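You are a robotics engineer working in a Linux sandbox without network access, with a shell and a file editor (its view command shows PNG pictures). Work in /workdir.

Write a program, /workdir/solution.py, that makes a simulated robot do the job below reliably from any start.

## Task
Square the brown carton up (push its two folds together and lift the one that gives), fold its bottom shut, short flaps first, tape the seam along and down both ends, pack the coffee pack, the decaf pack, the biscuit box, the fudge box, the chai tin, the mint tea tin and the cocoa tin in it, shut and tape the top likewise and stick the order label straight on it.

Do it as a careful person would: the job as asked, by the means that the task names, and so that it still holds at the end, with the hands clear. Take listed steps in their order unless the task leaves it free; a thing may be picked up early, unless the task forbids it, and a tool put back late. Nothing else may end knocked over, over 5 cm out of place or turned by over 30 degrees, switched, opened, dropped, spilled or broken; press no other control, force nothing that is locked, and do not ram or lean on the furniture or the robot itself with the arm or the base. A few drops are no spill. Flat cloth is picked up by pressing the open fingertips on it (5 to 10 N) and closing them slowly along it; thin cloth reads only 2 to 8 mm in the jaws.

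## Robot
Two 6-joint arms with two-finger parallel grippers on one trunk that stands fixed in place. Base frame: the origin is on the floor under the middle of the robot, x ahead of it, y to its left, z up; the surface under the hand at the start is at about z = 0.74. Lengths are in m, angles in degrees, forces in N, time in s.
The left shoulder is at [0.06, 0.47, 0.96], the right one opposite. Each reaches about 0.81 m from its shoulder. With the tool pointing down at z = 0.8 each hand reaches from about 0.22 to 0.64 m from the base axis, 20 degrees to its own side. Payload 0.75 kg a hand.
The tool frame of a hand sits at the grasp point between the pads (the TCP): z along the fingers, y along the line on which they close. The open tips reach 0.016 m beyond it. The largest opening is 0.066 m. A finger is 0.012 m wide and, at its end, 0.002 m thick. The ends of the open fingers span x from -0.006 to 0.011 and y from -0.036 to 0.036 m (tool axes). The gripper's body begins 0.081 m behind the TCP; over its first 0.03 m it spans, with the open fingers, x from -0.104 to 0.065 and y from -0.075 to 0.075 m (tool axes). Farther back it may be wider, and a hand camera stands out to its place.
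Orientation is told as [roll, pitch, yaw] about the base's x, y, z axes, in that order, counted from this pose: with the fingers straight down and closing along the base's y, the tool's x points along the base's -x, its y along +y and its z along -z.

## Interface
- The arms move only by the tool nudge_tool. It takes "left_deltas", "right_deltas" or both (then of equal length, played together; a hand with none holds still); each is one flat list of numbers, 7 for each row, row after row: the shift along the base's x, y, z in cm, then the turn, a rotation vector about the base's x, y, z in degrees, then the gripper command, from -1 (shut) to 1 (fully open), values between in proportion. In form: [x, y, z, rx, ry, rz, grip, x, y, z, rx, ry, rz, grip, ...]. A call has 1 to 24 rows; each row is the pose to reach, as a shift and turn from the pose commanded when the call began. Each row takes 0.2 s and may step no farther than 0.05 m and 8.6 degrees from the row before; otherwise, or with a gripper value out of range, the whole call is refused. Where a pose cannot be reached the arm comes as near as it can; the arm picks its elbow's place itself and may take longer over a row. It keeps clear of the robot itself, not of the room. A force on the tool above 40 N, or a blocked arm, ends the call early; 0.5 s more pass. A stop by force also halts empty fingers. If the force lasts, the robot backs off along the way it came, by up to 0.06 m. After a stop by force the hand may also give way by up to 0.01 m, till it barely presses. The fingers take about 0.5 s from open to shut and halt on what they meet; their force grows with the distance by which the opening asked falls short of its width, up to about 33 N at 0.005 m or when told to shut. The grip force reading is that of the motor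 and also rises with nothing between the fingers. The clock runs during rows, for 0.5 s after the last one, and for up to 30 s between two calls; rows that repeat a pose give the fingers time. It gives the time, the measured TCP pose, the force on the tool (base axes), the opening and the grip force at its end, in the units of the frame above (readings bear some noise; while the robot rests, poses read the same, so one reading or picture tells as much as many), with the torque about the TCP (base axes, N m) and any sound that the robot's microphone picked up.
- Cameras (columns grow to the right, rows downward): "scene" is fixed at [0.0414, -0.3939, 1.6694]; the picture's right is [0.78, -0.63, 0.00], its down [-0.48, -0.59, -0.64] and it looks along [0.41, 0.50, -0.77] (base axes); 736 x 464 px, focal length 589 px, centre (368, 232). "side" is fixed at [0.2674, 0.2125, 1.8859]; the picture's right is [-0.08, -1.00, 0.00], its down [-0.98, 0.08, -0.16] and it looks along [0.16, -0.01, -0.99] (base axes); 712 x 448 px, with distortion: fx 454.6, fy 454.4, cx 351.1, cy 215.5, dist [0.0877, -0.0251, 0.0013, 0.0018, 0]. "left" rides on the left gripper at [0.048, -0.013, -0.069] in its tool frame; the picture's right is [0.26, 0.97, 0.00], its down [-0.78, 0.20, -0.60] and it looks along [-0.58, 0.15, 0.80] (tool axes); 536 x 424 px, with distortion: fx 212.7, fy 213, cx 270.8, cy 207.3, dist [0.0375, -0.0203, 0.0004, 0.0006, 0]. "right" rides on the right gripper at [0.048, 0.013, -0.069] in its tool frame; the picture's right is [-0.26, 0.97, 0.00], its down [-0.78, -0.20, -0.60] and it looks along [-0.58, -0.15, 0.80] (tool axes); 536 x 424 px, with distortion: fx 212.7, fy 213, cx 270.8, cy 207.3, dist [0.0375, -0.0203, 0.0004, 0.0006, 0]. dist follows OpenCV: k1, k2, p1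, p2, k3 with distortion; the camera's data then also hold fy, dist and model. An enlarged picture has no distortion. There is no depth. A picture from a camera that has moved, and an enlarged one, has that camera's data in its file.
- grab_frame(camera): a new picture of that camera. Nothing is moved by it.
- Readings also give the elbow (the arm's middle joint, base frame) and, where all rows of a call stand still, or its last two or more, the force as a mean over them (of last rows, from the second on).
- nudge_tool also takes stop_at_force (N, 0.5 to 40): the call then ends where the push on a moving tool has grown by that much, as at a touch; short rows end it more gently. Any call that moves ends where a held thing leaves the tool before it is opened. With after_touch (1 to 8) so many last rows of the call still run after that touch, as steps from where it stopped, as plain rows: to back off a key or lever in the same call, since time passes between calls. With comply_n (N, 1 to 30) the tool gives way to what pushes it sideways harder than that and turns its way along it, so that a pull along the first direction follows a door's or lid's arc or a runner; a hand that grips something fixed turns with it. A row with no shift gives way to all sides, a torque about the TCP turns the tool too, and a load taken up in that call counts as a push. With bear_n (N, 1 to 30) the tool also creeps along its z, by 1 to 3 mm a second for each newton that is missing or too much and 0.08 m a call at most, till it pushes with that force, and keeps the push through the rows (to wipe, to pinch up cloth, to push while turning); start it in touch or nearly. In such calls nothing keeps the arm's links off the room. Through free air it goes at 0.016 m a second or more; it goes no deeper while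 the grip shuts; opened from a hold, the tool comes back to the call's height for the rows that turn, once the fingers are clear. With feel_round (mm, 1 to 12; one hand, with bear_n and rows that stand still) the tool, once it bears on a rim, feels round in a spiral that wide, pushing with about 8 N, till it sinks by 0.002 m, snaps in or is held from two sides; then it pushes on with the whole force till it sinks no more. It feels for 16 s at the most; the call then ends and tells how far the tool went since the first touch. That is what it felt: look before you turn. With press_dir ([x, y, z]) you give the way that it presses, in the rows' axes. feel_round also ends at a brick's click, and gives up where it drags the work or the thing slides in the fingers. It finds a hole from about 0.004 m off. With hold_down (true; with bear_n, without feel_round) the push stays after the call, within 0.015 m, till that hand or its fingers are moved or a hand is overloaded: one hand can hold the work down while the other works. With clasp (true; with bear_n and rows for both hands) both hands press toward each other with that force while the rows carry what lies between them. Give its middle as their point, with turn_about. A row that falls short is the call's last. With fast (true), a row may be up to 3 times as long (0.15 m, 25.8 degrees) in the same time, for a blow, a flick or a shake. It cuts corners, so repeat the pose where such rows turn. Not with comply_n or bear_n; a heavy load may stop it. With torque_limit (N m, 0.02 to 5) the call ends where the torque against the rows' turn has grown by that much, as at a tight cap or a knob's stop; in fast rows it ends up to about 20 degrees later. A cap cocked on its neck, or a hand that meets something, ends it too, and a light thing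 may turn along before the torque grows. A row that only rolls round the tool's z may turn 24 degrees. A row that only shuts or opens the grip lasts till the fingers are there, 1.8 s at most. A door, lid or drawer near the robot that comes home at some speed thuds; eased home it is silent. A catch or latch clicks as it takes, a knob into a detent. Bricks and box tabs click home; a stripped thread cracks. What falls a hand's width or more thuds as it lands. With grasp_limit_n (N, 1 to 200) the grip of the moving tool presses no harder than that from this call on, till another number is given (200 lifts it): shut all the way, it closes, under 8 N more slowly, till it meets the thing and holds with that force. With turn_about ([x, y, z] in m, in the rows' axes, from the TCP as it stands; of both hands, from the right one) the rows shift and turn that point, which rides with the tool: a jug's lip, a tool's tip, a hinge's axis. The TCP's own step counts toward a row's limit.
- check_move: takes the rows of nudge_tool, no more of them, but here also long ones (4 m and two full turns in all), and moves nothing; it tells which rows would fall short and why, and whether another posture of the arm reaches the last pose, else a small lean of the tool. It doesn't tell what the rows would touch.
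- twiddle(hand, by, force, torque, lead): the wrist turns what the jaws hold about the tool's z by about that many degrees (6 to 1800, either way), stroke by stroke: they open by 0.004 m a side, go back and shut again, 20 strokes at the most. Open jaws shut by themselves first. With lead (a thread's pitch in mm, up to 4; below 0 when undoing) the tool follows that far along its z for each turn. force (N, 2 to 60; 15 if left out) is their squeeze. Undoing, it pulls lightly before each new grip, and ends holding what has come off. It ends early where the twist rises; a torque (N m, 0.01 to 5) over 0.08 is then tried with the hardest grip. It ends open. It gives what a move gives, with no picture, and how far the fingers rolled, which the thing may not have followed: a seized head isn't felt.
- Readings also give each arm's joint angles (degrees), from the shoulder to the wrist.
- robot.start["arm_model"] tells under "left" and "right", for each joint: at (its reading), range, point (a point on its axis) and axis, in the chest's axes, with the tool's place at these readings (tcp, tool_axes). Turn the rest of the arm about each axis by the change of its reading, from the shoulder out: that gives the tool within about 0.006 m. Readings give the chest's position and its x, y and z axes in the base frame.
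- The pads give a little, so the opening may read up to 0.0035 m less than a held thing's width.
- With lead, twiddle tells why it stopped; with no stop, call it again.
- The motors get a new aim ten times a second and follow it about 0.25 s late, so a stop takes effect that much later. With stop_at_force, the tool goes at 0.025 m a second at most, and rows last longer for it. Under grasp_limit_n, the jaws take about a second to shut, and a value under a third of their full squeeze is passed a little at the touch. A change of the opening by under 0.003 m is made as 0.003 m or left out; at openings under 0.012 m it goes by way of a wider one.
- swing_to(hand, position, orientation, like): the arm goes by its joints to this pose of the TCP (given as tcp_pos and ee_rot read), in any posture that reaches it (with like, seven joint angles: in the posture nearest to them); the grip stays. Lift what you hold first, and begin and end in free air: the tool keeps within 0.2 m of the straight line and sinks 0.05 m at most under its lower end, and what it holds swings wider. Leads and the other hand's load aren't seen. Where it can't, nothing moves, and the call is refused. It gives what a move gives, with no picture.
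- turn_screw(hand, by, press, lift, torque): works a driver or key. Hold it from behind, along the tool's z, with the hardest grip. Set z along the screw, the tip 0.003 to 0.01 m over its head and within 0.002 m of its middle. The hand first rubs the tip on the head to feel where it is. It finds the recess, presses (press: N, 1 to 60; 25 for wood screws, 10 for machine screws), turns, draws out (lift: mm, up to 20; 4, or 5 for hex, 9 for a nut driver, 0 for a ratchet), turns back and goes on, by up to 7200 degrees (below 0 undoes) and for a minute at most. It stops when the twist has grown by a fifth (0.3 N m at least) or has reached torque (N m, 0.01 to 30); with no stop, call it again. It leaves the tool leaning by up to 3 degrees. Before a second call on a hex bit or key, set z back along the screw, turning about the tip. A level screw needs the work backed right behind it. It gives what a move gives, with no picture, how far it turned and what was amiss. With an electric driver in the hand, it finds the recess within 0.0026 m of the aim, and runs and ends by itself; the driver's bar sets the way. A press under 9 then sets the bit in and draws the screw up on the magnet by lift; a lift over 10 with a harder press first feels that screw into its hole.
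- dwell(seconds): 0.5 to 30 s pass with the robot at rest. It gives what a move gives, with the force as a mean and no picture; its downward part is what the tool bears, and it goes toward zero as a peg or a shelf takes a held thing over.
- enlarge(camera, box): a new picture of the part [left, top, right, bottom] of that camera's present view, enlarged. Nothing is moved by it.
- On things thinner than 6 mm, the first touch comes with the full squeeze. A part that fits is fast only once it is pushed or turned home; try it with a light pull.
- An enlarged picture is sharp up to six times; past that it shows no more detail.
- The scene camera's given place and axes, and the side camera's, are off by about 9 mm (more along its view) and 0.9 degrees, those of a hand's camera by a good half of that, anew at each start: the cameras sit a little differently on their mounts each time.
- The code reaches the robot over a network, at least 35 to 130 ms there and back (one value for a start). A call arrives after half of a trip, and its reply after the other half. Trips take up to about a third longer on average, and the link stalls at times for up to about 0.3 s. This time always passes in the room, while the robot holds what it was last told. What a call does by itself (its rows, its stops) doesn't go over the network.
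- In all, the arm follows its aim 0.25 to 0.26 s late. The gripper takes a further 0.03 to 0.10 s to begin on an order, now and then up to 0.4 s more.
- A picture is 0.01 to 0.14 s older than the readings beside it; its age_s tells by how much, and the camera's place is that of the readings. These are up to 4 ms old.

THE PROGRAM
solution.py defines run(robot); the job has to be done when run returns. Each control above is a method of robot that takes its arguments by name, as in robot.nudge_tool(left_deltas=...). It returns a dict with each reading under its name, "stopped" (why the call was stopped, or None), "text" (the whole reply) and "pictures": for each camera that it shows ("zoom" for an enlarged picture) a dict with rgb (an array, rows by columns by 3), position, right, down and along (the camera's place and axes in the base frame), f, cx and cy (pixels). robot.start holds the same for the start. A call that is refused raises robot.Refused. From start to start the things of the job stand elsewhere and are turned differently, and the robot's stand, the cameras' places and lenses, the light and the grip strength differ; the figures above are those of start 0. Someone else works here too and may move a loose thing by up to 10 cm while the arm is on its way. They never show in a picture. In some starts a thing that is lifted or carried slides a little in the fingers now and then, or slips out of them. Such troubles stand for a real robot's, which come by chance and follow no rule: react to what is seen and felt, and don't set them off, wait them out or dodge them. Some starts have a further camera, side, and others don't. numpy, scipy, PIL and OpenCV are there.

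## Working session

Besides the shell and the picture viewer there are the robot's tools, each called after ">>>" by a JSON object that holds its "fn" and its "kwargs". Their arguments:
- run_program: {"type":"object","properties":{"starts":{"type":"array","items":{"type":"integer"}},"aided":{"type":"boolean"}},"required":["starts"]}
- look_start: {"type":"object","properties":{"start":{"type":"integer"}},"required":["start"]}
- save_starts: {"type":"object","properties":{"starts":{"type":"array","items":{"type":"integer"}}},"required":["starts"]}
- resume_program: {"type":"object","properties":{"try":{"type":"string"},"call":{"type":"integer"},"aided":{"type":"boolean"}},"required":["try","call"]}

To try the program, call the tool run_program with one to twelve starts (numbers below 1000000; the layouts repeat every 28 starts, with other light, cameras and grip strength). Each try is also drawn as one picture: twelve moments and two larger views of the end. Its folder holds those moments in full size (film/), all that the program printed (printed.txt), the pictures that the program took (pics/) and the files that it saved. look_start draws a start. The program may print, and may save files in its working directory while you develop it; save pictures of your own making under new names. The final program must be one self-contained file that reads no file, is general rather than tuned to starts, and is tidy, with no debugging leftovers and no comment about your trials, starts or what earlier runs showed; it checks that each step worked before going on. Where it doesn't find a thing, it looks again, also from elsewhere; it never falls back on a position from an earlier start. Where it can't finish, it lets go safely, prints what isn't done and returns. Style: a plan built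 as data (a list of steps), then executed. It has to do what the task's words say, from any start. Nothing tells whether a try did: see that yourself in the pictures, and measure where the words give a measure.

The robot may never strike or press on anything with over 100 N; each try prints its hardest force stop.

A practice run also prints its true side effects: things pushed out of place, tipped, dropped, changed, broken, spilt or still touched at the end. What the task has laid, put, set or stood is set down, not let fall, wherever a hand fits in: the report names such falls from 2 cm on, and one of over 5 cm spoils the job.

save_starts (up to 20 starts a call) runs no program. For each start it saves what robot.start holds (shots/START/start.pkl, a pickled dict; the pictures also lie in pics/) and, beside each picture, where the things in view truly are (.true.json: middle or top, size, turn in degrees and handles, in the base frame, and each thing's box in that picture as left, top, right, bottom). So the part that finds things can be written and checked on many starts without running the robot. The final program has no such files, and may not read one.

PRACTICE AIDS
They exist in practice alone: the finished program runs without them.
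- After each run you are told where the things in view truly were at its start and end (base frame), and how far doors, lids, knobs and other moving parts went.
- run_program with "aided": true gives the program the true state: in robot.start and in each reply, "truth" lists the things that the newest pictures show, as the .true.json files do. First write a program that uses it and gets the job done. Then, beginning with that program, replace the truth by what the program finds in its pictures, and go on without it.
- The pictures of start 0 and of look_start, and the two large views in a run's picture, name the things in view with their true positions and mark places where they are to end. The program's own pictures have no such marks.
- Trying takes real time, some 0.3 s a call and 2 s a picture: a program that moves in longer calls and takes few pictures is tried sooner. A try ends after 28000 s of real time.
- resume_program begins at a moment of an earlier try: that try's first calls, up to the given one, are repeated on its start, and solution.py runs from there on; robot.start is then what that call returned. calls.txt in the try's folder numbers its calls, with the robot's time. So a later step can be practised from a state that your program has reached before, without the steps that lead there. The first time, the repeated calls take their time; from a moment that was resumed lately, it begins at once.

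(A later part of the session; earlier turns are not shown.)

```bash
cd /workdir && cat src/rig.py src/dev.py
```

```text
# ---------------------------------------------------------------- moving

ROW_TIME, MOST_ROWS, ROW_LIMIT = 0.2, 24, vec(0.049, 8.5)
JOINT_SWEEP = vec(1, 1, 1, 0.6, 0.6, 0.55)  # how much each joint moves the hand, by comparison
EASY_RANGE = np.array([[-90, 110], [-60, 62], [25, 160], [-165, 165], [15, 118], [-168, 168]], float)


class Failed(Exception):
    """A step can't be done."""


class Rig:
    """Moves the two arms along paths of absolute poses."""

    def __init__(self, robot):
        self.robot = robot
        self.left, self.right = Arm("left", robot.start), Arm("right", robot.start)
        self.arms = [self.left, self.right]
        self.reply = robot.start
        self.obstacles = list

    def take(self, reply):
        self.reply = reply
        for arm in self.arms:
            arm.read(reply)
        stopped = reply.get("stopped") or ("out of reach" if "out of reach" in reply["text"] else None)
        if stopped:
            for arm in self.arms:
                arm.aim, arm.sent, arm.sense, arm.load = arm.pose, arm.told, np.zeros(6), np.zeros(3)
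        return stopped

    def play(self, rows, touching=(), **options):
        """Plays {arm: [(pose, grip, force), ...]}, all of one length; gives the reason if it was stopped."""
        orders = {}
        for arm, own in rows.items():
            q, orders[arm] = arm.posture(arm.aim if arm in touching else arm.pose, arm.joints), [arm.sent]
            for pose, _, force in own:
                order, q = arm.order(pose, force, q)
                orders[arm].append(order)
        steps = []
        for k in range(len(own)):
            n = math.ceil(max((np.array(o[k].gap(o[k + 1])) / ROW_LIMIT).max() for o in orders.values()) + 1e-9)
            steps += [(k, (i + 1) / n) for i in range(n)]
        size = math.ceil(len(steps) / math.ceil(len(steps) / MOST_ROWS))
        for first in range(0, len(steps), size):
            args = dict(options)
            for arm, own in rows.items():
                numbers = args[arm.name + "_deltas"] = []
                for k, share in steps[first:first + size]:
                    order = orders[arm][k].toward(orders[arm][k + 1], share)
                    numbers += map(float, [*(100 * (order.p - arm.sent.p)), *turn_of(order.R @ arm.sent.R.T), own[k][1]])
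                arm.sent, (arm.aim, arm.grip, arm.load) = order, own[k]
            stopped = self.take(self.robot.nudge_tool(**args))
            if stopped:
                return stopped
        for arm in rows:
            if arm not in touching:
                arm.learn_sag()
        return None

    def follow(self, paths, speed=0.2, spin=40.0, grips=None, loads=None, hold=0, **options):
        """Moves arms in step through {arm: [pose, ...]}, at so many m/s and degrees/s at most.

        `loads` gives the force with which an arm is to push, for all of its poses or for each; the others let up.
        """
        rows = {arm: [] for arm in paths}
        legs = max(len(p) for p in paths.values())
        filled = lambda first, rest: [first] + list(rest) + [rest[-1]] * (legs - len(rest))
        way = {arm: filled(arm.aim, p) for arm, p in paths.items()}
        load = {arm: filled(arm.load, np.atleast_2d((loads or {}).get(arm, np.zeros(3)))) for arm in paths}
        for k in range(legs):
            gaps = np.array([[*way[arm][k].gap(way[arm][k + 1]), norm(load[arm][k + 1] - load[arm][k])] for arm in paths])
            n = max(1, math.ceil((gaps / vec(speed, spin, 15.0)).max() / ROW_TIME - 1e-6))
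            for arm in paths:
                grip = (grips or {}).get(arm, arm.grip)
                rows[arm] += [(way[arm][k].toward(way[arm][k + 1], t), grip, (1 - t) * load[arm][k] + t * load[arm][k + 1])
                              for t in np.arange(1, n + 1) / n]
        for r in rows.values():
            r += [r[-1]] * hold
        return self.play(rows, **options)

    def move(self, arm, *poses, grip=None, load=None, **options):
        return self.follow({arm: poses}, grips={} if grip is None else {arm: grip}, loads={} if load is None else {arm: load}, **options)

    def push(self, arm, *poses, speed=0.05, **options):
        """A move in touch with something."""
        return self.move(arm, *poses, speed=speed, touching=[arm], **options)

    def settle(self, *arms, within=0.0015):
        """Trims free arms onto their aims."""
        for _ in range(3):
            off = [arm for arm in arms if norm(arm.aim.p - arm.pose.p) > within]
            if not off or self.follow({arm: [arm.aim] for arm in off}):
                break

    def clearance(self, arm, opening):
        """A function that gives the free room round an arm at some joint angles."""
        other = self.arms[arm is self.left]
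        others, radii = other.balls(other.joints + other.offsets, other.opening)
        blocks = self.obstacles()
        at, axes, half = (np.array(part) for part in zip(*[(pose.p, pose.R, np.array(size) / 2) for pose, size in blocks]))

        def room(q):
            points, own = arm.balls(q, opening)
            beyond = np.abs((points - at[:, None]) @ axes) - half[:, None]
            apart = np.linalg.norm(np.maximum(beyond, 0), axis=2) + np.minimum(beyond.max(2), 0)
            between = np.linalg.norm(points - others[:, None], axis=2) - radii[:, None] - 0.01
            return (np.vstack([apart, between]) - own).min()
        return room

    def route(self, arm, pose, opening, margin=0.025):
        """Poses along a free way to a pose, straight in the joint angles but for a detour or two; nothing if there is none."""
        room = self.clearance(arm, opening)
        first, last = arm.posture(arm.aim, arm.joints) + arm.offsets, arm.postures(pose)[0][0]
        ends = [(q, room(q) - 0.002) for q in (first, last)]
        steps = lambda a, b, size: np.linspace(a, b, 1 + math.ceil(np.abs((b - a) * JOINT_SWEEP).max() / size + 1e-6))[1:]
        needed = lambda q: min(margin, *[spare + 0.0008 * max(0, np.abs((q - end) * JOINT_SWEEP).max() - 3) for end, spare in ends])
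        free = lambda a, b: all(room(q) > needed(q) for size in (12, 2.5) for q in steps(a, b, size))
        length = lambda way: np.linalg.norm(np.diff(way, axis=0) * JOINT_SWEEP, axis=1).sum()
        dice = np.random.default_rng(0)
        detour = lambda t, spread: np.clip(first + t * (last - first) + dice.normal(0, spread, 6) * vec(1, 1, 1, 1.3, 1.3, 2), *EASY_RANGE.T)
        ways = [[first, last]] + sorted(([first, detour(dice.random(), dice.uniform(5, 30)), last] for _ in range(300)), key=length)
        ways += sorted(([first, detour(0.1, 20), detour(0.9, 20), last] for _ in range(600)), key=length)
        for way in ways:
            if all(room(q) > margin for q in way[1:-1]) and all(free(a, b) for a, b in zip(way, way[1:])):
                return [arm.chain(q)[2] for a, b in zip(way, way[1:]) for q in steps(a, b, 4)][:-1] + [pose]
        return None

    def travel(self, arm, pose, *further, grip=None, **options):
        """Takes an arm clear of everything to a pose, and straight on through further ones."""
        way = self.route(arm, pose, max(arm.opening, 0.033 * (1 + (-1 if grip is None else grip))))
        if way is None:
            raise Failed("the %s hand has no free way" % arm.name)
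        return self.move(arm, *way, *further, grip=grip, **options)

    def look(self, camera):
        self.shot = self.robot.grab_frame(camera=camera)
        arm = next((arm for arm in self.arms if arm.name == camera), None)
        view = View(self.shot["pictures"][camera], arm)
        if hasattr(arm, "grey"):
            view.balance(arm.grey)
            view.clear = arm.clear
        return view
import time, json, pickle
from PIL import Image
np.set_printoptions(precision=4, suppress=True, linewidth=200)
def ints(v): return '(' + ','.join(str(int(round(x))) for x in v) + ')'
def st(rig, tag='', who='lr'):
    s = '%s t=%.1f' % (tag, rig.reply.get('time', -1))
    for a in rig.arms:
        if a.name[0] in who: s += ' | %s s%s p%s e%s r%.1f F%s o%.1f' % (a.name[0], ints(1000*a.sag[:3]), ints(1000*a.pose.p), ints(1000*(a.pose.p - a.aim.p)), a.pose.gap(a.aim)[1], ints(a.force), 1000*a.opening)
    print(s)
def truth(rig):
    return {t['name']: t for t in (rig.shot.get('truth') or [])}
def snap(rig, cam, name, box=None):
    r = rig.robot.enlarge(camera=cam, box=[int(b) for b in box]) if box is not None else rig.robot.grab_frame(camera=cam)
    rig.shot = r
    p = r['pictures']['zoom' if box is not None else cam]
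    Image.fromarray(p['rgb']).save(name + '.png')
    pickle.dump(dict(pic=p, truth=r.get('truth'), arms={a.name: (a.pose.p, a.pose.R, a.joints, a.opening) for a in rig.arms}), open(name + '.pkl', 'wb'))
    return View(p)
def zoom(rig, cam, name, at, size):
    v = View(rig.robot.start['pictures'][cam]) if cam in rig.robot.start.get('pictures', {}) else getattr(rig, '_v' + cam, None)
    if v is None:
        v = rig.look(cam); setattr(rig, '_v' + cam, v)
    c = v.project(at)[0]; h = size / 2 * v.K[0, 0] / norm(v.pose.p - at)
    H, W = v.rgb.shape[:2]
    return snap(rig, cam, name, [max(0, c[0] - h * 1.5), max(0, c[1] - h), min(W, c[0] + h * 1.5), min(H, c[1] + h)])
import builtins
_log = open('log.txt', 'w')
def print(*a, **k):
    builtins.print(*a, **k, file=_log); _log.flush()
def cal4(rig):
    rig.left.offsets=vec(-1.2,0.1,-0.2,2.6,1.3,-3.0); rig.right.offsets=vec(1.1,0.2,-0.2,-2.6,-0.8,4.6)
    for a in rig.arms: a.read(rig.reply); a.aim=a.pose
def parts(rig, cam=None):
    if cam: rig.look(cam)
    T=truth(rig); c=T.get('brown carton')
    f=lambda t:'%s y%d t%d'%(ints(1000*np.array(t['centre'])),t['yaw'],t['tilt'])
    print('    box', f(c) if c else None, ' '.join(sorted('%s=%d'%(k.replace('brown carton ','').replace(' bottom flap','B').replace(' top flap','T').replace(' wall','W'),round(t['now'])) for k,t in T.items() if 'now' in t)), *['gun '+f(t) for k,t in T.items() if 'gun' in k])
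class Quit(Exception): pass
def run(robot):
    try: experiment(robot)
    except Quit: pass
_take = Rig.take
def _take2(self, reply):
    extra = [l for l in reply['text'].split('\n') if not l.startswith(('time:', 'left_', 'right_', 'chest')) and 'joints allow' not in l and 'stops so far' not in l]
    if extra: print('  >> t=%.1f' % reply.get('time', -1), ' / '.join(extra)[:200])
    r=_take(self, reply)
    if r and not getattr(self,'lax',False):
        st(self,'STOP'); snap(self,'scene','a9'); ang(self,None); raise Quit()
    return r
Rig.take = _take2
def ang(rig, cam='right'):
    if cam: rig.look(cam)
    T=truth(rig); c=T.get('brown carton')
    print('    box', c and (c['centre'], c['yaw'], c['tilt']), ' '.join(sorted('%s=%.1f'%(k.replace('brown carton ','').replace(' bottom flap','B').replace(' top flap','T').replace(' wall','W'),t['now']) for k,t in T.items() if 'now' in t)))
def hz(rig, cam, name, at, half):
    v=rig.look(cam); c=v.project(at)[0]
    return snap(rig,cam,name,[max(0,c[0]-half*1.25),max(0,c[1]-half),min(536,c[0]+half*1.25),min(424,c[1]+half)])
def tip(p, d, closing):
    d = unit(d); return Pose(np.array(p) - 0.016 * d, tool_axes(d, closing))
def lean(tilt, toward):
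    """finger direction: tilted from straight down toward a heading"""
    return heading(toward)*math.sin(math.radians(tilt))-Z*math.cos(math.radians(tilt))
def finger(p, d, closing, off):
    R=tool_axes(d, closing); return Pose(np.array(p)-R@vec(0.0025,off,0.016),R)
def frame(rig):
    t=truth(rig)['brown carton']; return Pose(vec(t['centre'][0],t['centre'][1],0.74),rot(Z,t['yaw']+90))
def cal(rig):
    import glob
    key=np.array(rig.robot.start['pictures']['scene']['position']) if 'scene' in rig.robot.start.get('pictures',{}) and 'START' not in globals() else None
    for f in glob.glob('/workdir/cal/*.pkl'):
        d=pickle.load(open(f,'rb'))
        if (f.endswith('/%d.pkl'%START) if key is None else norm(key-d['key'])<1e-6):
            for a in rig.arms:
                c=d[a.name]; a.offsets,a.lens,a.grey,a.clear,a.tips=c['offsets'],Pose(c['lp'],from_turn(c['lr'])),c['grey'],c['clear'],c['tips']
                a.read(rig.reply); a.aim=a.pose
            return
    raise Exception('no cal')
_read = Arm.read; READS=[]
def _read2(self, reply):
    _read(self, reply)
    if hasattr(self,'sent'):
        READS.append((self.name,self.joints,self.told.p,self.told.R,self.sent.p,self.sent.R,self.force,self.torque,reply.get('stopped'))); pickle.dump(READS,open('reads.pkl','wb'))
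Arm.read=_read2
def boxframe(rig, cam=None, show=True):
    """true box frame: x long (left wall +), y (back wall +), z bottom->top"""
    from scipy.optimize import least_squares
    if cam: rig.look(cam)
    T={k.replace('brown carton ',''):t for k,t in truth(rig).items() if 'pivot' in t}
    phi=[t['now'] if k!='back wall' else 180-t['now'] for k,t in T.items() if 'wall' in k]
    def model(phi):
        c,s=math.cos(math.radians(phi)),math.sin(math.radians(phi)); u=vec(-c,s,0); n=vec(s,c,0); m={}
        for e,sg in (('bottom',-1),('top',1)):
            m['front %s flap'%e]=(-0.085*u+vec(0,-0.00175,0.051*sg),-sg*X); m['back %s flap'%e]=(0.085*u+vec(0,0.00175,0.051*sg),sg*X)
            m['right %s flap'%e]=(-0.12*X-0.00175*n+0.047*sg*Z,sg*u); m['left %s flap'%e]=(0.12*X+0.00175*n+0.047*sg*Z,-sg*u)
        m['right wall']=(-0.12*X-0.085*u,-Z); m['back wall']=(-0.12*X+0.085*u,-Z); m['left wall']=(0.12*X+0.085*u,-Z)
        return m
    def res(x):
        P=Pose(x[:3],from_turn(x[3:6])); m=model(x[6])
        return np.concatenate([np.r_[P@m[k][0]-t['pivot'],0.05*(P.R@m[k][1]-t['axis'])] for k,t in T.items()]+[[(x[6]-p)*0.01 for p in phi],[(x[6]-90)*1e-5]])
    if not T: print('    no box'); return None
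    best=min((least_squares(res,np.r_[0.45,0,0.85,r,90]) for r in ([70,70,70],[0,0,0],[170,0,0],[0,170,0],[0,0,170],[120,120,0])),key=lambda r:r.cost)
    x=best.x; B=Pose(x[:3],from_turn(x[3:6])); rig.phi=x[6]
    if show: print('    B%s hd%.1f up%s phi%.1f res%.1f'%(ints(1000*B.p),math.degrees(math.atan2(B.R[1,0],B.R[0,0])),ints(100*B.R[:,2]),x[6],1000*np.abs(best.fun).max()),' '.join(sorted('%s=%d'%(k.replace(' bottom flap','B').replace(' top flap','T'),round(t['now'])) for k,t in T.items() if 'flap' in k)))
    return B
def jp(arm, poses, q=None):
    q=arm.postures(poses[0])[0][0] if q is None else q; Q=[]
    for p in poses: q=arm.posture(p,q); Q.append(q)
    Q=np.array(Q); print('  jp',arm.name,ints(Q[0]),ints(Q[-1]),'min',ints(Q.min(0)),'max',ints(Q.max(0)),'slack %.0f'%min(arm.slack(p) for p in poses))
FIXED=[(Pose(vec(0.5,0,0.64)),(1.2,2.4,0.2)),(Pose(vec(0,0,0.7)),(0.30,1.2,0.28)),(Pose(vec(0.86,0.1,0.85)),(0.2,0.7,0.25))]
def world(rig):
    """obstacles from the truth; rig.box = (pose,size) of the carton"""
    if not hasattr(rig,'known'): rig.known={}
    for k,t in truth(rig).items():
        if 'size' in t and 'centre' in t and 'carton' not in k: rig.known[k]=(Pose(t['centre'],rot(Z,t['yaw'])),t['size'])
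    rig.obstacles=lambda: FIXED+list(rig.known.values())+([rig.box] if getattr(rig,'box',None) else [])
def back(pose,d): return pose.shifted(-d*pose.R[:,2])
import os
_play=Rig.play
def _play2(self,*a,**k):
    r=_play(self,*a,**k)
    d={x.name:dict(q=x.joints,aim=(x.aim.p,x.aim.R),sent=(x.sent.p,x.sent.R),sag=x.sag,sense=x.sense,load=x.load,grip=x.grip,carried=(x.carried,x.weight,x.centre,x.contact)) for x in self.arms}
    d['keep']=KEEP
    pickle.dump(d,open('/workdir/states/%s_%07.1f.pkl'%(os.getpid(),self.reply['time']),'wb'))
    return r
Rig.play=_play2; KEEP={}
def restore(rig):
    import glob
    t=rig.robot.start['time']; best=None
    for f in sorted(glob.glob('/workdir/states/*.pkl'),key=os.path.getmtime):
        if -0.2<t-float(f.split('_')[-1][:-4])<12:
            d=pickle.load(open(f,'rb')); e=sum(np.abs(d[a.name]['q']-a.joints).sum() for a in rig.arms)+0.02*(t-float(f.split('_')[-1][:-4]))
            if best is None or e<=best[0]: best=(e,d)
    if best is None or best[0]>3: print('no state',best and best[0]); return
    for a in rig.arms:
        s=best[1][a.name]; a.aim,a.sent,a.sag,a.sense,a.load,a.grip,c=Pose(*s['aim']),Pose(*s['sent']),s['sag'],s['sense'],s['load'],s['grip'],s['carried']
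        if isinstance(c,tuple): a.carry(*c)
    KEEP.update(best[1]['keep'])
def begin(robot):
    rig=Rig(robot); cal(rig); restore(rig); rig.look('scene'); world(rig); return rig,rig.left,rig.right
```

```bash
cd /workdir && cat src/exp_straddle.py src/exp_steps.py src/exp_close.py src/exp_tape.py src/exp.py
```

```text
def straddle(F, phi, forward=15):
    c,s=math.cos(math.radians(phi)),math.sin(math.radians(phi))
    le=np.interp(phi,[10,90],[15,40]); g=0.066
    at=vec(0,-0.12-0.17*c,0.0045+0.17*s)
    Rm=rot(X,le)@tool_axes(rot(Y,-forward)@-Z,Y)
    return F@Pose(at-Rm@vec(0.0025,-g/2,0.016),Rm)
def across(F,phi):
    c,s=math.cos(math.radians(phi)),math.sin(math.radians(phi))
    return F.R@unit(vec(0,0.24+0.17*c,-0.17*s))*np.interp(phi,[2,20,45,90,135],[16,14,10,6,5])
def experiment(robot):
    rig = Rig(robot); L, R = rig.arms; cal(rig); rig.shot=robot.start; world(rig)
    F=frame(rig); rig.box=(F@Pose(vec(0,-0.085,0.007)),(0.275,0.41,0.014)); Yf=F.R[:,1]
    A=lambda y,z: F@finger(vec(0,0.12+y,z),lean(28,-90),Y,0)
    C=lambda phi: straddle(F,phi).shifted(0.002*Z)
    print(np.round(A(0,0).R[:,0],2),np.round(C(0).R[:,0],2)); jp(L,[A(0,0)]); jp(R,[C(p) for p in range(2,136,10)])
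    rig.travel(L,A(0.008,0.05),A(0.008,0.005),grip=-1); rig.travel(R,C(2).shifted(0.05*Z-0.01*Yf),C(2).shifted(-0.01*Yf)); rig.settle(L,R); st(rig,'pre')
    def fence(p):
        z=np.interp(p,[62,100],[0,0.065])
        return F0@finger(vec(0,0.124-z/math.tan(math.radians(p)),0.002+z),lean(np.interp(p,[62,100],[28,58]),-90),Y,0)
    F0=F
    rig.follow({L:[fence(2)],R:[C(2).shifted(0.003*Yf)]},loads={L:-4*Z},speed=0.03,touching=rig.arms); st(rig,'touch')
    F=F.shifted(0.003*Yf)
    def go(phis,left=True,**o):
        pr=lambda p: -np.interp(p,[80,100],[0,10])*Z
        paths={R:[C(p) for p in phis]}; loads={R:[across(F,p)+pr(p) for p in phis]}
        if left: paths[L]=[fence(p) for p in phis]; loads[L]=[-0.85*(across(F,p)@Yf)*Yf-np.interp(p,[55,62],[4,0])*Z for p in phis]
        rig.follow(paths,loads=loads,touching=rig.arms,speed=0.07,**o); st(rig,str(phis[-1])); ang(rig,'scene')
    go([2]); go([10,20]); go([30,40,50]); go([55,62,70,80]); go([90,100]); zoom(rig,'scene','a0',F@vec(0,-0.05,0.08),0.45)
    rig.follow({L:[L.aim.shifted(0.02*Yf),L.aim.shifted(0.14*Yf+0.06*Z)]},touching=[L]); ang(rig,'scene')
    go([110,120,130,135],False); zoom(rig,'scene','a1',F@vec(0,-0.05,0.08),0.45)
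    robot.dwell(seconds=6)
    rig.push(R,*[C(p) for p in (125,115,105,95,85)],load=[-7*Z,-6*Z,-4*Z,-2*Z,0*Z],speed=0.08); ang(rig,'scene')
    rig.move(R,back(R.aim,0.06)); ang(rig,'scene'); zoom(rig,'scene','a2',F@vec(0,-0.05,0.08),0.45)
def topframe(B,near=90):
    h=math.degrees(math.atan2(B.R[1,0],B.R[0,0])); h=near+wrap(h-near,180)
    return Pose(B.p+0.051*Z,rot(Z,h))
def pinch_long(P,out=0,skew=30):
    d=vec(math.sin(math.radians(skew)),0,math.cos(math.radians(skew)))
    return P@Pose(vec(-0.025,0.08675,-0.051-0.086+0.012)-out*d,tool_axes(d,-Y))
def on_flap(T,hinge,outward,th,r,along=0,out=0.0035):
    c,n=math.cos(math.radians(th)),math.sin(math.radians(th))
    normal=outward*c+Z*n
    return T@(hinge+r*(Z*c-outward*n)+out*normal+along*np.cross(outward,Z)), T.R@normal
def stand_up(rig):
    L,R=rig.arms
    B=boxframe(rig,'scene'); rig.box=(B,(0.25,0.18,0.275))
    E=Pose(vec(0.39,-0.05,0.877),np.column_stack([Y,X,-Z]))
    def P(t):
        P=B.toward(E,t); P.p[2]=TABLE+np.abs(P.R[2])@vec(0.1235,0.0885,0.137)+0.025; return P
    rig.travel(R,pinch_long(B,0.07),pinch_long(B,0.04),grip=0.3); rig.settle(R)
    rig.move(R,pinch_long(B),speed=0.08); rig.push(R,R.aim,grip=-1,hold=3); st(rig,'pinched','r')
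    path=[pinch_long(P(u)) for u in np.arange(0,17)/16]; jp(R,path)
    rig.push(R,*path,speed=0.12,spin=30); st(rig,'up','r'); boxframe(rig,'scene')
    rig.push(R,pinch_long(E)); st(rig,'down','r')
    rig.push(R,R.aim,grip=0.3,hold=2); rig.move(R,back(R.aim,0.07)); B=boxframe(rig,'scene')
    return B
def short_flaps(rig,B,most=150,hold=8,N=7):
    L,R=rig.arms; T=topframe(B)
    def hand(a,th,out=0.0035):
        s=a.side; p,n=on_flap(T,vec(s*0.12175,-0.042,-0.004),s*X,th,0.055,0,out)
        d=T.R@vec(-s*math.tan(math.radians(45*(1-th/150))),-math.tan(math.radians(25)),-1)
        return finger(p,d,T.R@X,0),n
    for a in rig.arms:
        print(np.round(hand(a,90)[0].R[:,0],2)); jp(a,[hand(a,t)[0] for t in range(0,most+1,10)])
    for a in (R,L): rig.travel(a,hand(a,0,0.035)[0],hand(a,0,0.012)[0],grip=-1)
    rig.settle(L,R)
    def fold(ths,N=N,**o): rig.follow({a:[hand(a,t)[0] for t in ths] for a in rig.arms},loads={a:[-N*min(1,t/30)*hand(a,t)[1] for t in ths] for a in rig.arms},speed=0.08,touching=rig.arms,**o); st(rig,str(ths[-1])); boxframe(rig,'scene')
    fold([0,10,20,30,40]); fold([50,60,70,80,90]); fold([100,110,120]); fold([130,140,most]); zoom(rig,'scene','a2',B.p+0.03*Z,0.5)
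    rig.take(rig.robot.dwell(seconds=hold)); st(rig,'held')
    fold([135,120,105],3); fold([90,75],0)
    rig.follow({a:[a.aim.shifted(0.14*Z+a.side*0.05*Y)] for a in rig.arms})
def yaw_box(rig,B,to,at):
    L,R=rig.arms
    T=topframe(B); h=math.degrees(math.atan2(T.R[1,0],T.R[0,0]))
    E=T.turned(Z,to-h); E.p=vec(*at,T.p[2])
    path=[T.toward(E,t).shifted(0.02*Z) for t in np.linspace(0,1,6)]
    grasp=lambda P,out,g: P@Pose(vec(0,0.08675,0.074+out),tool_axes(-Z,Y*g))
    g=max((1,-1),key=lambda g: min(R.slack(grasp(P,0,g)) for P in path))
    rig.travel(R,grasp(T,0.07,g),grasp(T,0.04,g),grip=0.3); rig.settle(R)
    rig.move(R,grasp(T,0,g),speed=0.08); rig.push(R,R.aim,grip=-1,hold=3); st(rig,'pinched','r')
    rig.push(R,*[grasp(P,0,g) for P in path+[E]],speed=0.1,spin=40); st(rig,'turned','r')
    rig.push(R,R.aim,grip=0.3,hold=2); rig.move(R,back(R.aim,0.07)); B=boxframe(rig,'scene'); rig.box=(B,(0.25,0.18,0.275))
    return B
def hd(P): return math.degrees(math.atan2(P.R[1,0],P.R[0,0]))
def long_flaps(rig,B,N=7,x0=-0.06,rest=0):
    L,R=rig.arms
    T=topframe(B,0); h=hd(T); own=lambda a,t: max(t,min(t,15)+rest) if a is L else t
    def hand(a,th,out=0.0035):
        s=a.side; p,n=on_flap(T,vec(x0+(0.033 if s>0 else 0.01),s*0.08675,0),s*Y,th,np.interp(th,[0,45],[0.076,0.064]),0,out)
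        if s>0: return finger(p,lean(45,h-90),-heading(h),-0.033),n
        return finger(p,lean(52,h+90),-heading(h),0),n
    for a in rig.arms: print(np.round(hand(a,0)[0].R[:,0],2)); jp(a,[hand(a,t)[0] for t in range(0,91,10)])
    for a,g in ((R,-1),(L,1)): rig.travel(a,hand(a,own(a,0),0.035)[0],hand(a,own(a,0),0.012)[0],grip=g)
    rig.settle(L,R)
    ths=range(0,91,10)
    rig.follow({a:[hand(a,own(a,t))[0] for t in ths] for a in rig.arms},loads={a:[-N*min(1,0.2+t/20)*hand(a,own(a,t))[1] for t in ths] for a in rig.arms},speed=0.06,touching=rig.arms); st(rig,'folded'); boxframe(rig,'scene')
    P=L.aim; pivot=P@vec(0.0025,-0.033,0.016)
    way=[P.turned(T.R[:,1],7,pivot).turned(Z,t,pivot) for t in (0,13,26,38)]+[P.turned(Z,38,pivot)]; jp(L,way)
    rig.push(L,*way,load=[-N*Z]*4+[-2.2*N*Z],spin=25); st(rig,'pivoted'); B=boxframe(rig,'scene'); zoom(rig,'scene','a0',B.p+0.03*Z,0.4)
    rig.move(R,R.aim.shifted(0.015*Z),back(R.aim,0.12).shifted(0.03*Z)); st(rig,'let go'); return boxframe(rig,'scene')
def find_gun(rig):
    L,R=rig.arms; gun=tape_gun(); views=[]
    for p in (vec(0.46,-0.5,0.93),vec(0.52,-0.42,0.9)):
        rig.travel(R,Pose(p,rot(Y,-15)@DOWN),grip=1); views.append(rig.look('right'))
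    place,fit=search(views,gun,((0.35,-0.6),(0.6,-0.25))); gun.stand(*place); n=refine(views,gun); print('gun',gun.place,fit,n)
    G=gun.pose.shifted(0.029*Z); KEEP['G']=(G.p,G.R); return G
ROLLER=vec(0.1415,-0.0505,0)
def gun_grip(lam=45,u=-0.052,out=0):
    d=vec(math.sin(math.radians(lam)),0,-math.cos(math.radians(lam)))
    return Pose(vec(u,-0.017,0)-out*d,tool_axes(d,Y*SG))
def gun_at(T,x,z,pitch):
    """gun pose with the roller's centre at (x,0,z) in the top frame"""
    Rm=rot(Y,pitch)@rot(X,90)
    return T@Pose(vec(x,0,z)-Rm@ROLLER,Rm)
SG=-1
GUN_BALLS=np.array([[u,-0.017,0,0.02] for u in (-0.14,-0.11,-0.08)]+[[0.036,0.0085,0,0.06],[0.095,-0.025,0,0.035],[0.138,-0.044,0,0.032]])
def take_gun(rig,G,W=5.5):
    L,R=rig.arms; g=gun_grip()
    rig.travel(R,(G@g).shifted(0.05*Z),grip=0.6); rig.settle(R); rig.move(R,G@g,speed=0.08); st(rig,'at gun','r')
    rig.push(R,R.aim,grip=-1,hold=4); st(rig,'gripped','r'); gun(rig,'right')
    R.carry(np.column_stack([g.inv()@GUN_BALLS[:,:3],GUN_BALLS[:,3]]),W,g.inv()@vec(0.025,-0.005,0),g.inv()@ROLLER)
    rig.push(R,R.aim.shifted(0.08*Z),speed=0.1); st(rig,'lifted','r'); gun(rig,'right')
def gun(rig,cam=None):
    if cam: rig.look(cam)
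    t=truth(rig).get('red tape gun'); P=rig.right.pose@gun_grip().inv()
    if t: print('      gun',ints(1000*np.array(t['centre'])),t['yaw'],t.get('tilt'),'model',ints(1000*P.p),ints(Rotation.from_matrix(P.R).as_euler('xyz',degrees=True)))
def put_gun(rig,G):
    L,R=rig.arms; g=gun_grip()
    rig.travel(R,(G@g).shifted(0.06*Z),speed=0.15,spin=30); rig.move(R,(G@g).shifted(0.012*Z)); rig.settle(R); st(rig,'above','r')
    rig.push(R,G@g,load=-5*Z); st(rig,'down','r'); R.carry(); R.load=np.zeros(3)
    rig.push(R,R.aim,grip=0.6,hold=2); rig.move(R,R.aim.shifted(0.07*Z)); gun(rig,'right'); st(rig,'up','r')
def flip(rig,B,N=6,a=0.012,b=-0.036):
    L,R=rig.arms; T=topframe(B,0).shifted(-0.051*Z); h=hd(T); Ty=T.R[:,1]
    def hand(arm,x,z,roll,out=0):
        s=arm.side; p=T@vec(x,s*(0.0885+out),0); p[2]=TABLE+z; d=lean(81,h-90*s)
        return finger(p,d,rot(d,roll*s)@(-s*heading(h)),0)
    z0=0.137+b; z1=0.0545-b
    for arm in rig.arms: jp(arm,[hand(arm,*w) for w in ((a,z0,55),(a,0.21,55),(a,0.21,120),(a+0.03,0.21,170),(a-0.03,z1,170))])
    for arm in rig.arms: rig.travel(arm,hand(arm,a,z0+0.02,55,0.04),hand(arm,a,z0,55,0.012),grip=-1)
    rig.settle(L,R)
    def go(*way,N=N,speed=0.1,**o):
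        rig.follow({arm:[hand(arm,*w) for w in way] for arm in rig.arms},loads={arm:-arm.side*N*Ty for arm in rig.arms},touching=rig.arms,speed=speed,**o); st(rig,str(way[-1]))
        B=boxframe(rig,'scene'); print('      theta %.0f'%math.degrees(math.atan2(B.R[:,2]@heading(h),-B.R[2,2]))); return B
    go((a,z0,55),hold=1)
    go((a,0.21,55)); zoom(rig,'scene','a0',B.p,0.5)
    go((a+0.015,0.21,125)); go((a+0.03,0.21,170)); zoom(rig,'scene','a1',B.p,0.5)
    go((a+0.03,0.15,170),hold=4); go((a-0.01,0.12,170),(a-0.03,z1,170)); zoom(rig,'scene','a2',B.p,0.5)
    go((a-0.03,z1,170,0.005),N=0); B=go((a-0.03,z1+0.02,170,0.04),N=0); zoom(rig,'scene','a3',B.p,0.5); return B
def short2(rig,B,most=122,hold=8,N=6):
    L,R=rig.arms; T=topframe(B,-70)
    def hand(a,th,out=0.0035):
        s=-a.side
        p,n=on_flap(T,vec(s*0.12175,0.042,-0.004),s*X,th,0.055,0,out)
        d=T.R@vec(-s*math.tan(math.radians(np.interp(th,[0,130],[32,8]))),math.tan(math.radians(25)),-1)
        return finger(p,d,-T.R@X,0),n
    for a in rig.arms:
        print(np.round(hand(a,90)[0].R[:,0],2)); jp(a,[hand(a,t)[0] for t in range(0,most+1,10)])
    for a in (R,L): rig.travel(a,hand(a,0,0.025)[0],hand(a,0,0.012)[0],grip=-1,grasp_limit_n=200)
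    rig.settle(L,R)
    def fold(ths,N=N,**o): rig.follow({a:[hand(a,t)[0] for t in ths] for a in rig.arms},loads={a:[-N*min(1,t/100)*hand(a,t)[1] for t in ths] for a in rig.arms},speed=0.08,touching=rig.arms,**o); st(rig,str(ths[-1])); boxframe(rig,'scene')
    fold([0,10,20,30,40]); fold([50,60,70,80,90]); fold([100,110,most]); zoom(rig,'scene','a2',B.p+0.03*Z,0.5)
    rig.take(rig.robot.dwell(seconds=hold)); st(rig,'held')
    fold([105,90],3); fold([75,60],0)
    rig.follow({a:[a.aim.shifted(0.1*Z)] for a in rig.arms}); return boxframe(rig,'scene')
def trap(rig,B,roll=20,most=70):
    L,R=rig.arms; T=topframe(B,-70); h=hd(T)
    Rm=rot(Y,-roll)@tool_axes(lean(12,90),-X)
    W=T@Pose(vec(0.052,0.015,-0.008)-Rm@vec(0.0025,-0.034,0.016),Rm); print(np.round(W.R[:,0],2)); jp(L,[W,W.shifted(0.1*Z)])
    def hand(th,out=0,g=1):
        P=back(finger(vec(0.097,0.08675,0.055),lean(45,180),Y*g,0),out)
        return T@P.turned(X,th,vec(0,0.08675,0))
    for g in (1,-1): jp(R,[hand(t,0,g) for t in (0,20,40,most)]); print(np.round(hand(0,0,g).R[:,0],2))
    g=1 if hand(0,0,1).R[2,0]>0 else -1
    rig.travel(L,W.shifted(0.14*Z),W.shifted(0.06*Z),grip=1)
    rig.travel(R,hand(0,0.07,g),hand(0,0.05,g),grip=0.0); rig.settle(L,R); rig.move(R,hand(0,0,g),speed=0.08); rig.push(R,R.aim,grip=-1,hold=3); st(rig,'pinched'); boxframe(rig,'scene')
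    rig.push(L,W,load=-3*Z); st(rig,'wedge'); boxframe(rig,'scene')
    for ths in ([10,20],[30,45]):
        rig.push(R,*[hand(t,0,g) for t in ths],load=-4*Z,spin=25); st(rig,str(ths[-1])); boxframe(rig,'scene')
    zoom(rig,'scene','a4',T.p,0.4)
    rig.push(L,W.shifted(0.14*Z),speed=0.1); boxframe(rig,'scene'); rig.move(L,L.aim.shifted(0.1*Y))
    rig.push(R,*[hand(t,0,g) for t in (55,most)],load=-4*Z,spin=25); st(rig,'most'); boxframe(rig,'scene'); zoom(rig,'scene','a5',T.p,0.4); rig.robot.dwell(seconds=4)
    rig.push(R,*[hand(t,0,g) for t in (55,40)],spin=25); rig.push(R,R.aim,grip=0,hold=2); rig.move(R,hand(40,0.07,g)); return boxframe(rig,'scene')
def tape(rig,T,down=0.058):
    L,R=rig.arms; g=gun_grip(); at=lambda x,z,p: gun_at(T,x,z,p)@g
    Tx=T.R[:,0]; h=hd(T); W=5.5
    def info(tag,name=None,size=0.25):
        P=R.pose@g.inv()@ROLLER; print('  ',tag,'roller',ints(1000*(T.inv()@P)),'push',ints(T.R.T@(R.force+W*Z)),'left e',ints(1000*(L.pose.p-L.aim.p)),'o%.1f'%(1000*R.opening))
        if name: zoom(rig,'scene',name,P+0.01*Z,size); boxframe(rig)
    def roll(way,speed=0.06,D=16,**o):
        f=[T.R@vec(fx,0,fz) for *_,fx,fz in way]
        rig.follow({R:[at(*w[:3]) for w in way],L:[L.aim]},loads={R:f,L:[-D*Z-0.3*(m@Tx)*Tx for m in f]},touching=rig.arms,speed=speed,spin=25,**o)
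    jp(R,[at(*w) for w in ((0.155,0.04,76),(0.155,-down,76),(0.1355,0.016,66),(0,0.012,46),(-0.145,0.012,33),(-0.1355,-down,30),(-0.1355,-down,52),(-0.17,-down,52))])
    rig.travel(R,at(0.152,0.04,76),speed=0.15,spin=30); rig.move(R,at(0.152,-down,76),speed=0.1); rig.settle(R,within=0.003); info('behind')
    N=7
    roll([(0.1355,-down,76,-N,0)],hold=2); info('touch','a0')
    roll([(0.1355,-0.012,70,-N,0)]); info('up')
    roll([(0.1355,0.016,66,-0.7*N,0),(0.116,0.014,62,0,0)]); info('over')
    N=9
    roll([(0.114,0.012,60,0,-N)],hold=1); info('corner')
    def top(x,p):
        nonlocal N
        roll([(x,0.012,p,0,-N)]); info('top %.2f N%.1f'%(x,N)); N+=0.6*(9-(R.force[2]+W))
    top(0.08,55); top(0.04,50)
    hold=finger(T@vec(-0.02,0.062,0),lean(45,h-90),-heading(h),0)
    rig.move(L,L.aim.shifted(0.02*Z),hold.shifted(0.03*Z+0.02*T.R[:,1]),hold.shifted(0.012*Z),speed=0.1)
    rig.push(L,hold,load=-15*Z); boxframe(rig,'scene')
    top(0,46); top(-0.04,42); top(-0.08,38); top(-0.115,35); info('end','a1',0.4)
    roll([(-0.145,0.012,33,0,-0.6*N),(-0.144,0,31,0,0)]); info('off')
    R.learn_sag(); rig.move(R,at(-0.143,-0.012,30)); rig.settle(R,within=0.003); info('off')
    N=7
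    roll([(-0.1355,-0.012,30,N,0)],hold=1); info('wall')
    roll([(-0.1355,-down,30,N,0)]); info('down')
    for p in (38,44,50): roll([(-0.1355,-down,p,3,0)]); info('cut %d'%p)
    rig.move(R,at(-0.16,-down,50),at(-0.16,0.03,50)); info('away')
START=4
def experiment(robot):
    rig,L,R=begin(robot); known(rig,[])
    B=boxframe(rig,'scene'); rig.box=(B,(0.25,0.18,0.11)); T=topframe(B,0).shifted(0.002*Z)
    G=Pose(vec(0.413,-0.526,0.769),rot(Z,9.5)); rig.known={k:v for k,v in rig.known.items() if 'gun' not in k}
    take_gun(rig,G); tape(rig,T); put_gun(rig,G); rig.move(L,L.aim.shifted(0.05*Z)); park(rig,L)
    zoom(rig,'scene','a2',T.p,0.3); boxframe(rig)
    t=truth(rig); print(t.get('order label'))
    zoom(rig,'scene','a3',vec(0.645,-0.47,0.815),0.2)
    rig.travel(R,Pose(vec(0.5,-0.47,0.87),tool_axes(lean(75,0),-Y))); snap(rig,'right','a4')
    rig.travel(R,Pose(vec(0.56,-0.36,0.87),tool_axes(lean(65,-45),-heading(45)))); snap(rig,'right','a5')
```

```bash
cd /workdir && cat src/exp_pack.py; cat src/calib.py
```

```text
FLOOR,RIM=-0.0965,0.086
SLOTS={"coffee pack":(-0.055,0.058),"decaf pack":(0.055,0.058),"biscuit box":(-0.045,-0.058),"fudge box":(0.06,-0.058),"chai tin":(0.06,-0.003),"mint tea tin":(0,-0.003),"cocoa tin":(-0.06,-0.003)}
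def grasps(size,loose=False):
    """(cost, tool pose in the item's frame)"""
    spare=(size[0]-size[1])/2
    for yaw in range(0,360,180 if spare else 90):
        for u in ((0,-0.8*spare,0.8*spare) if spare else (0,)):
            for tilt in (0,-12,12,-24,24,-35,35,-45,45):
                for skew,side in (((0,0),(14,0),(-14,0),(14,12),(-14,12),(14,-12),(-14,-12),(0,12),(0,-12)) if loose else ((0,0),)):
                    g=finger(vec(u,0,0.012),lean(tilt,0),Y,0)
                    g=g.turned(X,side,vec(u,0,0.016)).turned(Z,skew,vec(u,0,0))
                    yield abs(u)/0.02+(tilt/30)**2+abs(skew)/5+abs(side)/4,Pose(R=rot(Z,yaw))@g
def hand_fit(T,pose):
    p=(T.inv()@pose)@HAND_HULL; p=p[p[:,2]<RIM+0.012]
    return (vec(0.12,0.085)-np.abs(p[:,:2])).min(initial=0.1)
def way_in(arm,T,slot,size,g):
    """poses from above the box down to the slot, and the least room"""
    best=None; s=np.sign(round(slot[1]*30))
    for yaw in range(0,360,180):
        gg=Pose(R=rot(Z,yaw))@g
        if abs(gg.R[1,1])<0.9: gg=Pose(R=rot(Z,90))@gg
        for tilt in ((20,24,28) if s else (0,)):
            for dx in (0,-0.008,0.008):
                S=Pose(vec(slot[0]+dx,slot[1],FLOOR+0.003)).turned(X,s*tilt,vec(0,slot[1]-s*size[1]/2,FLOOR+0.003))
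                low=T@S@gg; mid=low.shifted(0.1*Z)
                room=hand_fit(T,low); slack=min(arm.slack(low),arm.slack(mid))
                score=min(room,0.012)/0.003+min(slack,6)/2-abs(dx)/0.02-tilt/30
                if room>0.005 and slack>1 and (best is None or score>best[0]):
                    radial=unit((mid.p-arm.shoulder)*vec(1,1,0))
                    for t in (0,10,20,30):
                        top=mid.shifted(0.115*Z).turned(np.cross(radial,Z),t)
                        if arm.slack(top)>1: best=(score,[top,mid,low],room,slack); break
    return best
def plan_pack(rig,T,name,P,size,arms):
    options=[]
    for arm in arms:
        room=rig.clearance(arm,size[1]+0.012)
        for cost,g in grasps(size):
            at=P@g; slack=min(arm.slack(at),arm.slack(back(at,0.05).shifted(0.02*Z)))
            if slack<1: continue
            free=room(arm.postures(at)[0][0])
            if free<0.001: continue
            w=way_in(arm,T,SLOTS[name],size,g)
            if w: options.append((w[0]-cost+min(free,0.006)/0.002+min(slack,6)/2,arm,g,w,free,slack))
    return max(options,key=lambda o:o[0],default=None)
def plan_fetch(rig,P,size,arms):
    options=[]
    for arm in arms:
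        room=rig.clearance(arm,0.066)
        for cost,g in sorted(grasps(size,True),key=lambda c:c[0]):
            at=P@g
            if min(arm.slack(at),arm.slack(back(at,0.05).shifted(0.02*Z)))>0.5 and room(arm.postures(at)[0][0])>0.001: options.append((cost,arm,g)); break
    return min(options,key=lambda o:o[0],default=None)
def move_box(rig,B,E,lift=0.02,load=0):
    T=topframe(B,hd(E)); path=[T.toward(E,t).shifted(lift*Z) for t in np.linspace(0,1,4)]
    opts=[(a,Pose(R=rot(Z,q))@Pose(vec(u,0.08675 if q%180==0 else 0.12175,0.066),tool_axes(lean(t,0),Y*g))) for a in rig.arms for q in (0,90,180,270) for g in (1,-1) for t in (0,-20,20) for u in (0,)]
    R,g=max(opts,key=lambda o: min(10,*[o[0].slack(P@o[1]) for P in path+[T.shifted(0.06*Z),E.shifted(0.06*Z)]])+5*o[1].R[2,2]**2-40*abs(o[1].p[0]))
    print('move box',R.name,g.p,g.R[:,2])
    rig.travel(R,(T@g).shifted(0.06*Z),(T@g).shifted(0.045*Z),grip=0.3); rig.settle(R)
    rig.move(R,T@g,speed=0.08); rig.push(R,R.aim,grip=-1,hold=3,grasp_limit_n=200); st(rig,'pinched',R.name[0])
    rig.push(R,*[P@g for P in path+[E]],speed=0.1,spin=40); st(rig,'turned',R.name[0])
    rig.push(R,R.aim,grip=0.3,hold=2); rig.move(R,R.aim.shifted(0.06*Z)); B=boxframe(rig,R.name); rig.box=(B.shifted(0.043*Z),(0.25,0.18,0.19)); park(rig,R)
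    return B
def park(rig,a): rig.travel(a,Pose(vec(0.3,a.side*0.38-0.08,1.0),DOWN))
def item(rig,name):
    t=truth(rig).get(name) or ITEMS[name]; ITEMS[name]=t
    return Pose(vec(*t['centre'][:2],TABLE),rot(Z,t['yaw'])),t['size']
ITEMS={}
def opening(w): return float(np.clip(w/0.033-1,-1,1))
def pick(rig,arm,at,size,g):
    rig.travel(arm,back(at,0.05).shifted(0.02*Z),back(at,0.03).shifted(0.005*Z),grip=opening(size[1]+0.016)); rig.settle(arm)
    rig.move(arm,at,speed=0.08); f=arm.force; rig.push(arm,at,grip=-1,hold=4,grasp_limit_n=12); st(rig,'gripped',arm.name[0])
    arm.carry(np.array([[*(g.inv()@vec(u*(size[0]-size[1])/2,0,size[2]/2)),0.03] for u in (-1,0,1)]),0.8,g.inv()@vec(0,0,size[2]/2))
    rig.move(arm,back(at,0.05).shifted(0.02*Z),speed=0.1); st(rig,'lifted',arm.name[0])
def pack(rig,name,T):
    P,size=item(rig,name); rig.known.pop(name,None)
    o=plan_pack(rig,T,name,P,size,rig.arms)
    if not o: print(name,'NO PLAN'); return
    _,arm,g,(_,way,room,slack),free,_=o; print(name,arm.name,'g',ints(1000*g.p),ints(100*g.R[:,2]),'room %.0f free %.0f slack %.0f'%(1000*room,1000*free,slack))
    pick(rig,arm,P@g,size,g)
    rig.travel(arm,way[0]); rig.move(arm,way[1].shifted(0.015*Z),speed=0.12); rig.settle(arm); st(rig,'mid',arm.name[0])
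    rig.push(arm,way[2],speed=0.08); st(rig,'low',arm.name[0]); snap(rig,'side','a%d'%list(SLOTS).index(name),[230,90,430,230]) if False else None
    rig.push(arm,way[2],grip=opening(size[1]+0.008),hold=2); arm.carry()
    rig.push(arm,way[1],way[0],speed=0.12)
    B=boxframe(rig,arm.name); t=truth(rig).get(name); Image.fromarray(rig.shot['pictures'][arm.name]['rgb']).save('a%d.png'%list(SLOTS).index(name))
    if t: print('     at',ints(1000*(topframe(B,hd(T)).inv()@vec(*t['centre']))),'yaw %d tilt %d'%(wrap(t['yaw']-hd(T),90),t['tilt']))
    return topframe(B,hd(T))
def known(rig,names):
    t=json.load(open('/workdir/shots/4/pics/000_scene.true.json')); t=t['things'] if isinstance(t,dict) else t
    for k in SLOTS:
        rig.known.pop(k,None)
        if k in names: ITEMS[k]=next(x for x in t if x['name']==k); rig.known[k]=(Pose(ITEMS[k]['centre'],rot(Z,ITEMS[k]['yaw'])),ITEMS[k]['size'])
def fetch(rig,name,to):
    P,size=item(rig,name); rig.known.pop(name,None); f=plan_fetch(rig,P,size,rig.arms); print('fetch',name,f and (f[0],f[1].name))
    cost,arm,g=f; pick(rig,arm,P@g,size,g)
    g0=g
    rig.travel(arm,(to@g0).shifted(0.05*Z)); rig.settle(arm); rig.push(arm,to@g0); rig.push(arm,arm.aim,grip=1,hold=2); arm.carry(); rig.move(arm,back(arm.aim,0.06).shifted(0.03*Z)); rig.look(arm.name); print(truth(rig).get(name))
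# ---------------------------------------------------------------- calibration

BENCH = ((0.2, -0.7), (0.8, 0.8))  # the part of the table that the arms can work on
FINGERTIPS = np.array([[0.0085, -0.0328, 0.016], [0.0085, 0.0328, 0.016]])
ARM_SIGMA = np.r_[np.full(6, 3.0), np.full(3, 0.005), np.full(3, 0.4)]


def around(at, radius):
    return (at[0] - radius, at[1] - radius), (at[0] + radius, at[1] + radius)


def study_hand(arm, views):
    """Learns a hand camera's colour balance and where it sees the open fingers."""
    arm.grey = np.median(np.vstack([view.grey() for view in views]), 0)
    bright = np.sort([view.rgb.max(2) for view in views], 0)[-2] / arm.grey.mean()
    dark = cv2.resize(np.float32(bright), None, fx=4, fy=4, interpolation=cv2.INTER_CUBIC) < 0.65
    outlines = sorted(cv2.findContours(np.uint8(dark), cv2.RETR_EXTERNAL, cv2.CHAIN_APPROX_NONE)[0], key=len)[-2:]
    outlines = sorted(((c[:, 0] + 0.5) / 4 for c in outlines), key=lambda c: c[:, 0].mean())
    arm.tips = views[0].sights([c[np.argmax(c @ vec(0.55 * inward + 0.25 * arm.side, -1))] for c, inward in zip(outlines, (1, -1))])
    arm.clear = cv2.dilate(np.uint8(cv2.GaussianBlur(bright, (3, 3), 0) < 0.55), np.ones((3, 3))) == 0
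    for view in views:
        view.balance(arm.grey)
        view.clear = arm.clear


def tip_misses(view):
    seen = (view.arm.lens @ view.in_hand).inv() @ FINGERTIPS
    return view.K[0, 0] * (seen[:, :2] / seen[:, 2:] - view.arm.tips[:, :2] / view.arm.tips[:, 2:]).ravel()


def adjust(arms, views, things, misses, soft, tips=0.7):
    """Fits both arms' joint offsets, their cameras' seats and the things' places to what was seen."""
    own = [next(view for view in views if view.arm is arm) for arm in arms]

    def all_misses(x):
        for arm, numbers in zip(arms, x[:24].reshape(2, 12)):
            arm.offsets, arm.lens = numbers[:6], Pose(numbers[6:9], from_turn(numbers[9:]))
        for view in views:
            view.place()
        for thing, place in zip(things, x[24:].reshape(-1, 3)):
            thing.stand(*place)
        return np.concatenate([misses()] + [tip_misses(view) * soft / tips for view in own] * 4)

    x = np.concatenate([np.r_[arm.offsets, arm.lens.p, turn_of(arm.lens.R)] for arm in arms] + [thing.place for thing in things])
    sigma = np.r_[ARM_SIGMA, ARM_SIGMA, np.tile([0.05, 0.05, 10], len(things))]
    return solve(all_misses, x, sigma, soft, likely=np.r_[np.zeros(24), x[24:]])[1]


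def keep_clear_of(things):
    """Circles on the table that the things fill."""
    return [(thing.pose @ vec(*foot), max(size[:2]) / 2 + 0.03) for thing in things for _, size, foot in thing.blocks]


def spot(views, thing, avoid):
    """Where most single views find a thing, with each view's own finding; nothing if none does."""
    finds = [(view, *search([view], thing, BENCH, avoid, 0.008)) for view in views]
    finds = [find for find in finds if find[2] > 0.45]
    if not finds:
        return []
    near = lambda find: [other for other in finds if norm(other[1][:2] - find[1][:2]) < 0.08]
    finds = near(max(finds, key=lambda find: sum(fit - 0.4 for _, _, fit in near(find)) + find[2]))
    thing.stand(*max(finds, key=lambda find: find[2])[1])
    return finds


def calibrate(arms, views, gun, carton, items):
    """Finds the things and the arms' errors together; gives the things that it found."""
    sightings = {gun: spot(views, gun, [])}
    taken = keep_clear_of([gun] if gun.pose else [])
    sightings.update({thing: spot(views, thing, taken) for thing in [carton] + items if thing.blocks[0][0] is not BLACK})
    middle = lambda thing: vec(0, 0, thing.blocks[0][2][2] + thing.size[2] / 2)
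    marks = [(view, thing, view.project(vec(*place[:2], TABLE) + middle(thing))[0])
             for thing, finds in sightings.items() for view, place, _ in finds]
    things = [thing for thing, finds in sightings.items() if finds]
    for soft in (10, 3):
        adjust(arms, views, things, lambda: np.concatenate([v.project(t.pose @ middle(t))[0] - px for v, t, px in marks]), soft)
    for thing in things:
        thing.stand(*search(views, thing, around(thing.place, 0.04))[0])
    for reach, soft in ((9, 3.0), (5, 1.2), (3, 0.6)):
        traces = [(view, thing, trace(view, thing, reach)) for view in views for thing in things]
        traces = [t for t in traces if len(t[2]) > 2]
        misses = adjust(arms, views, things, lambda: np.concatenate([off_edge(*t) for t in traces]), soft)
    return misses
```

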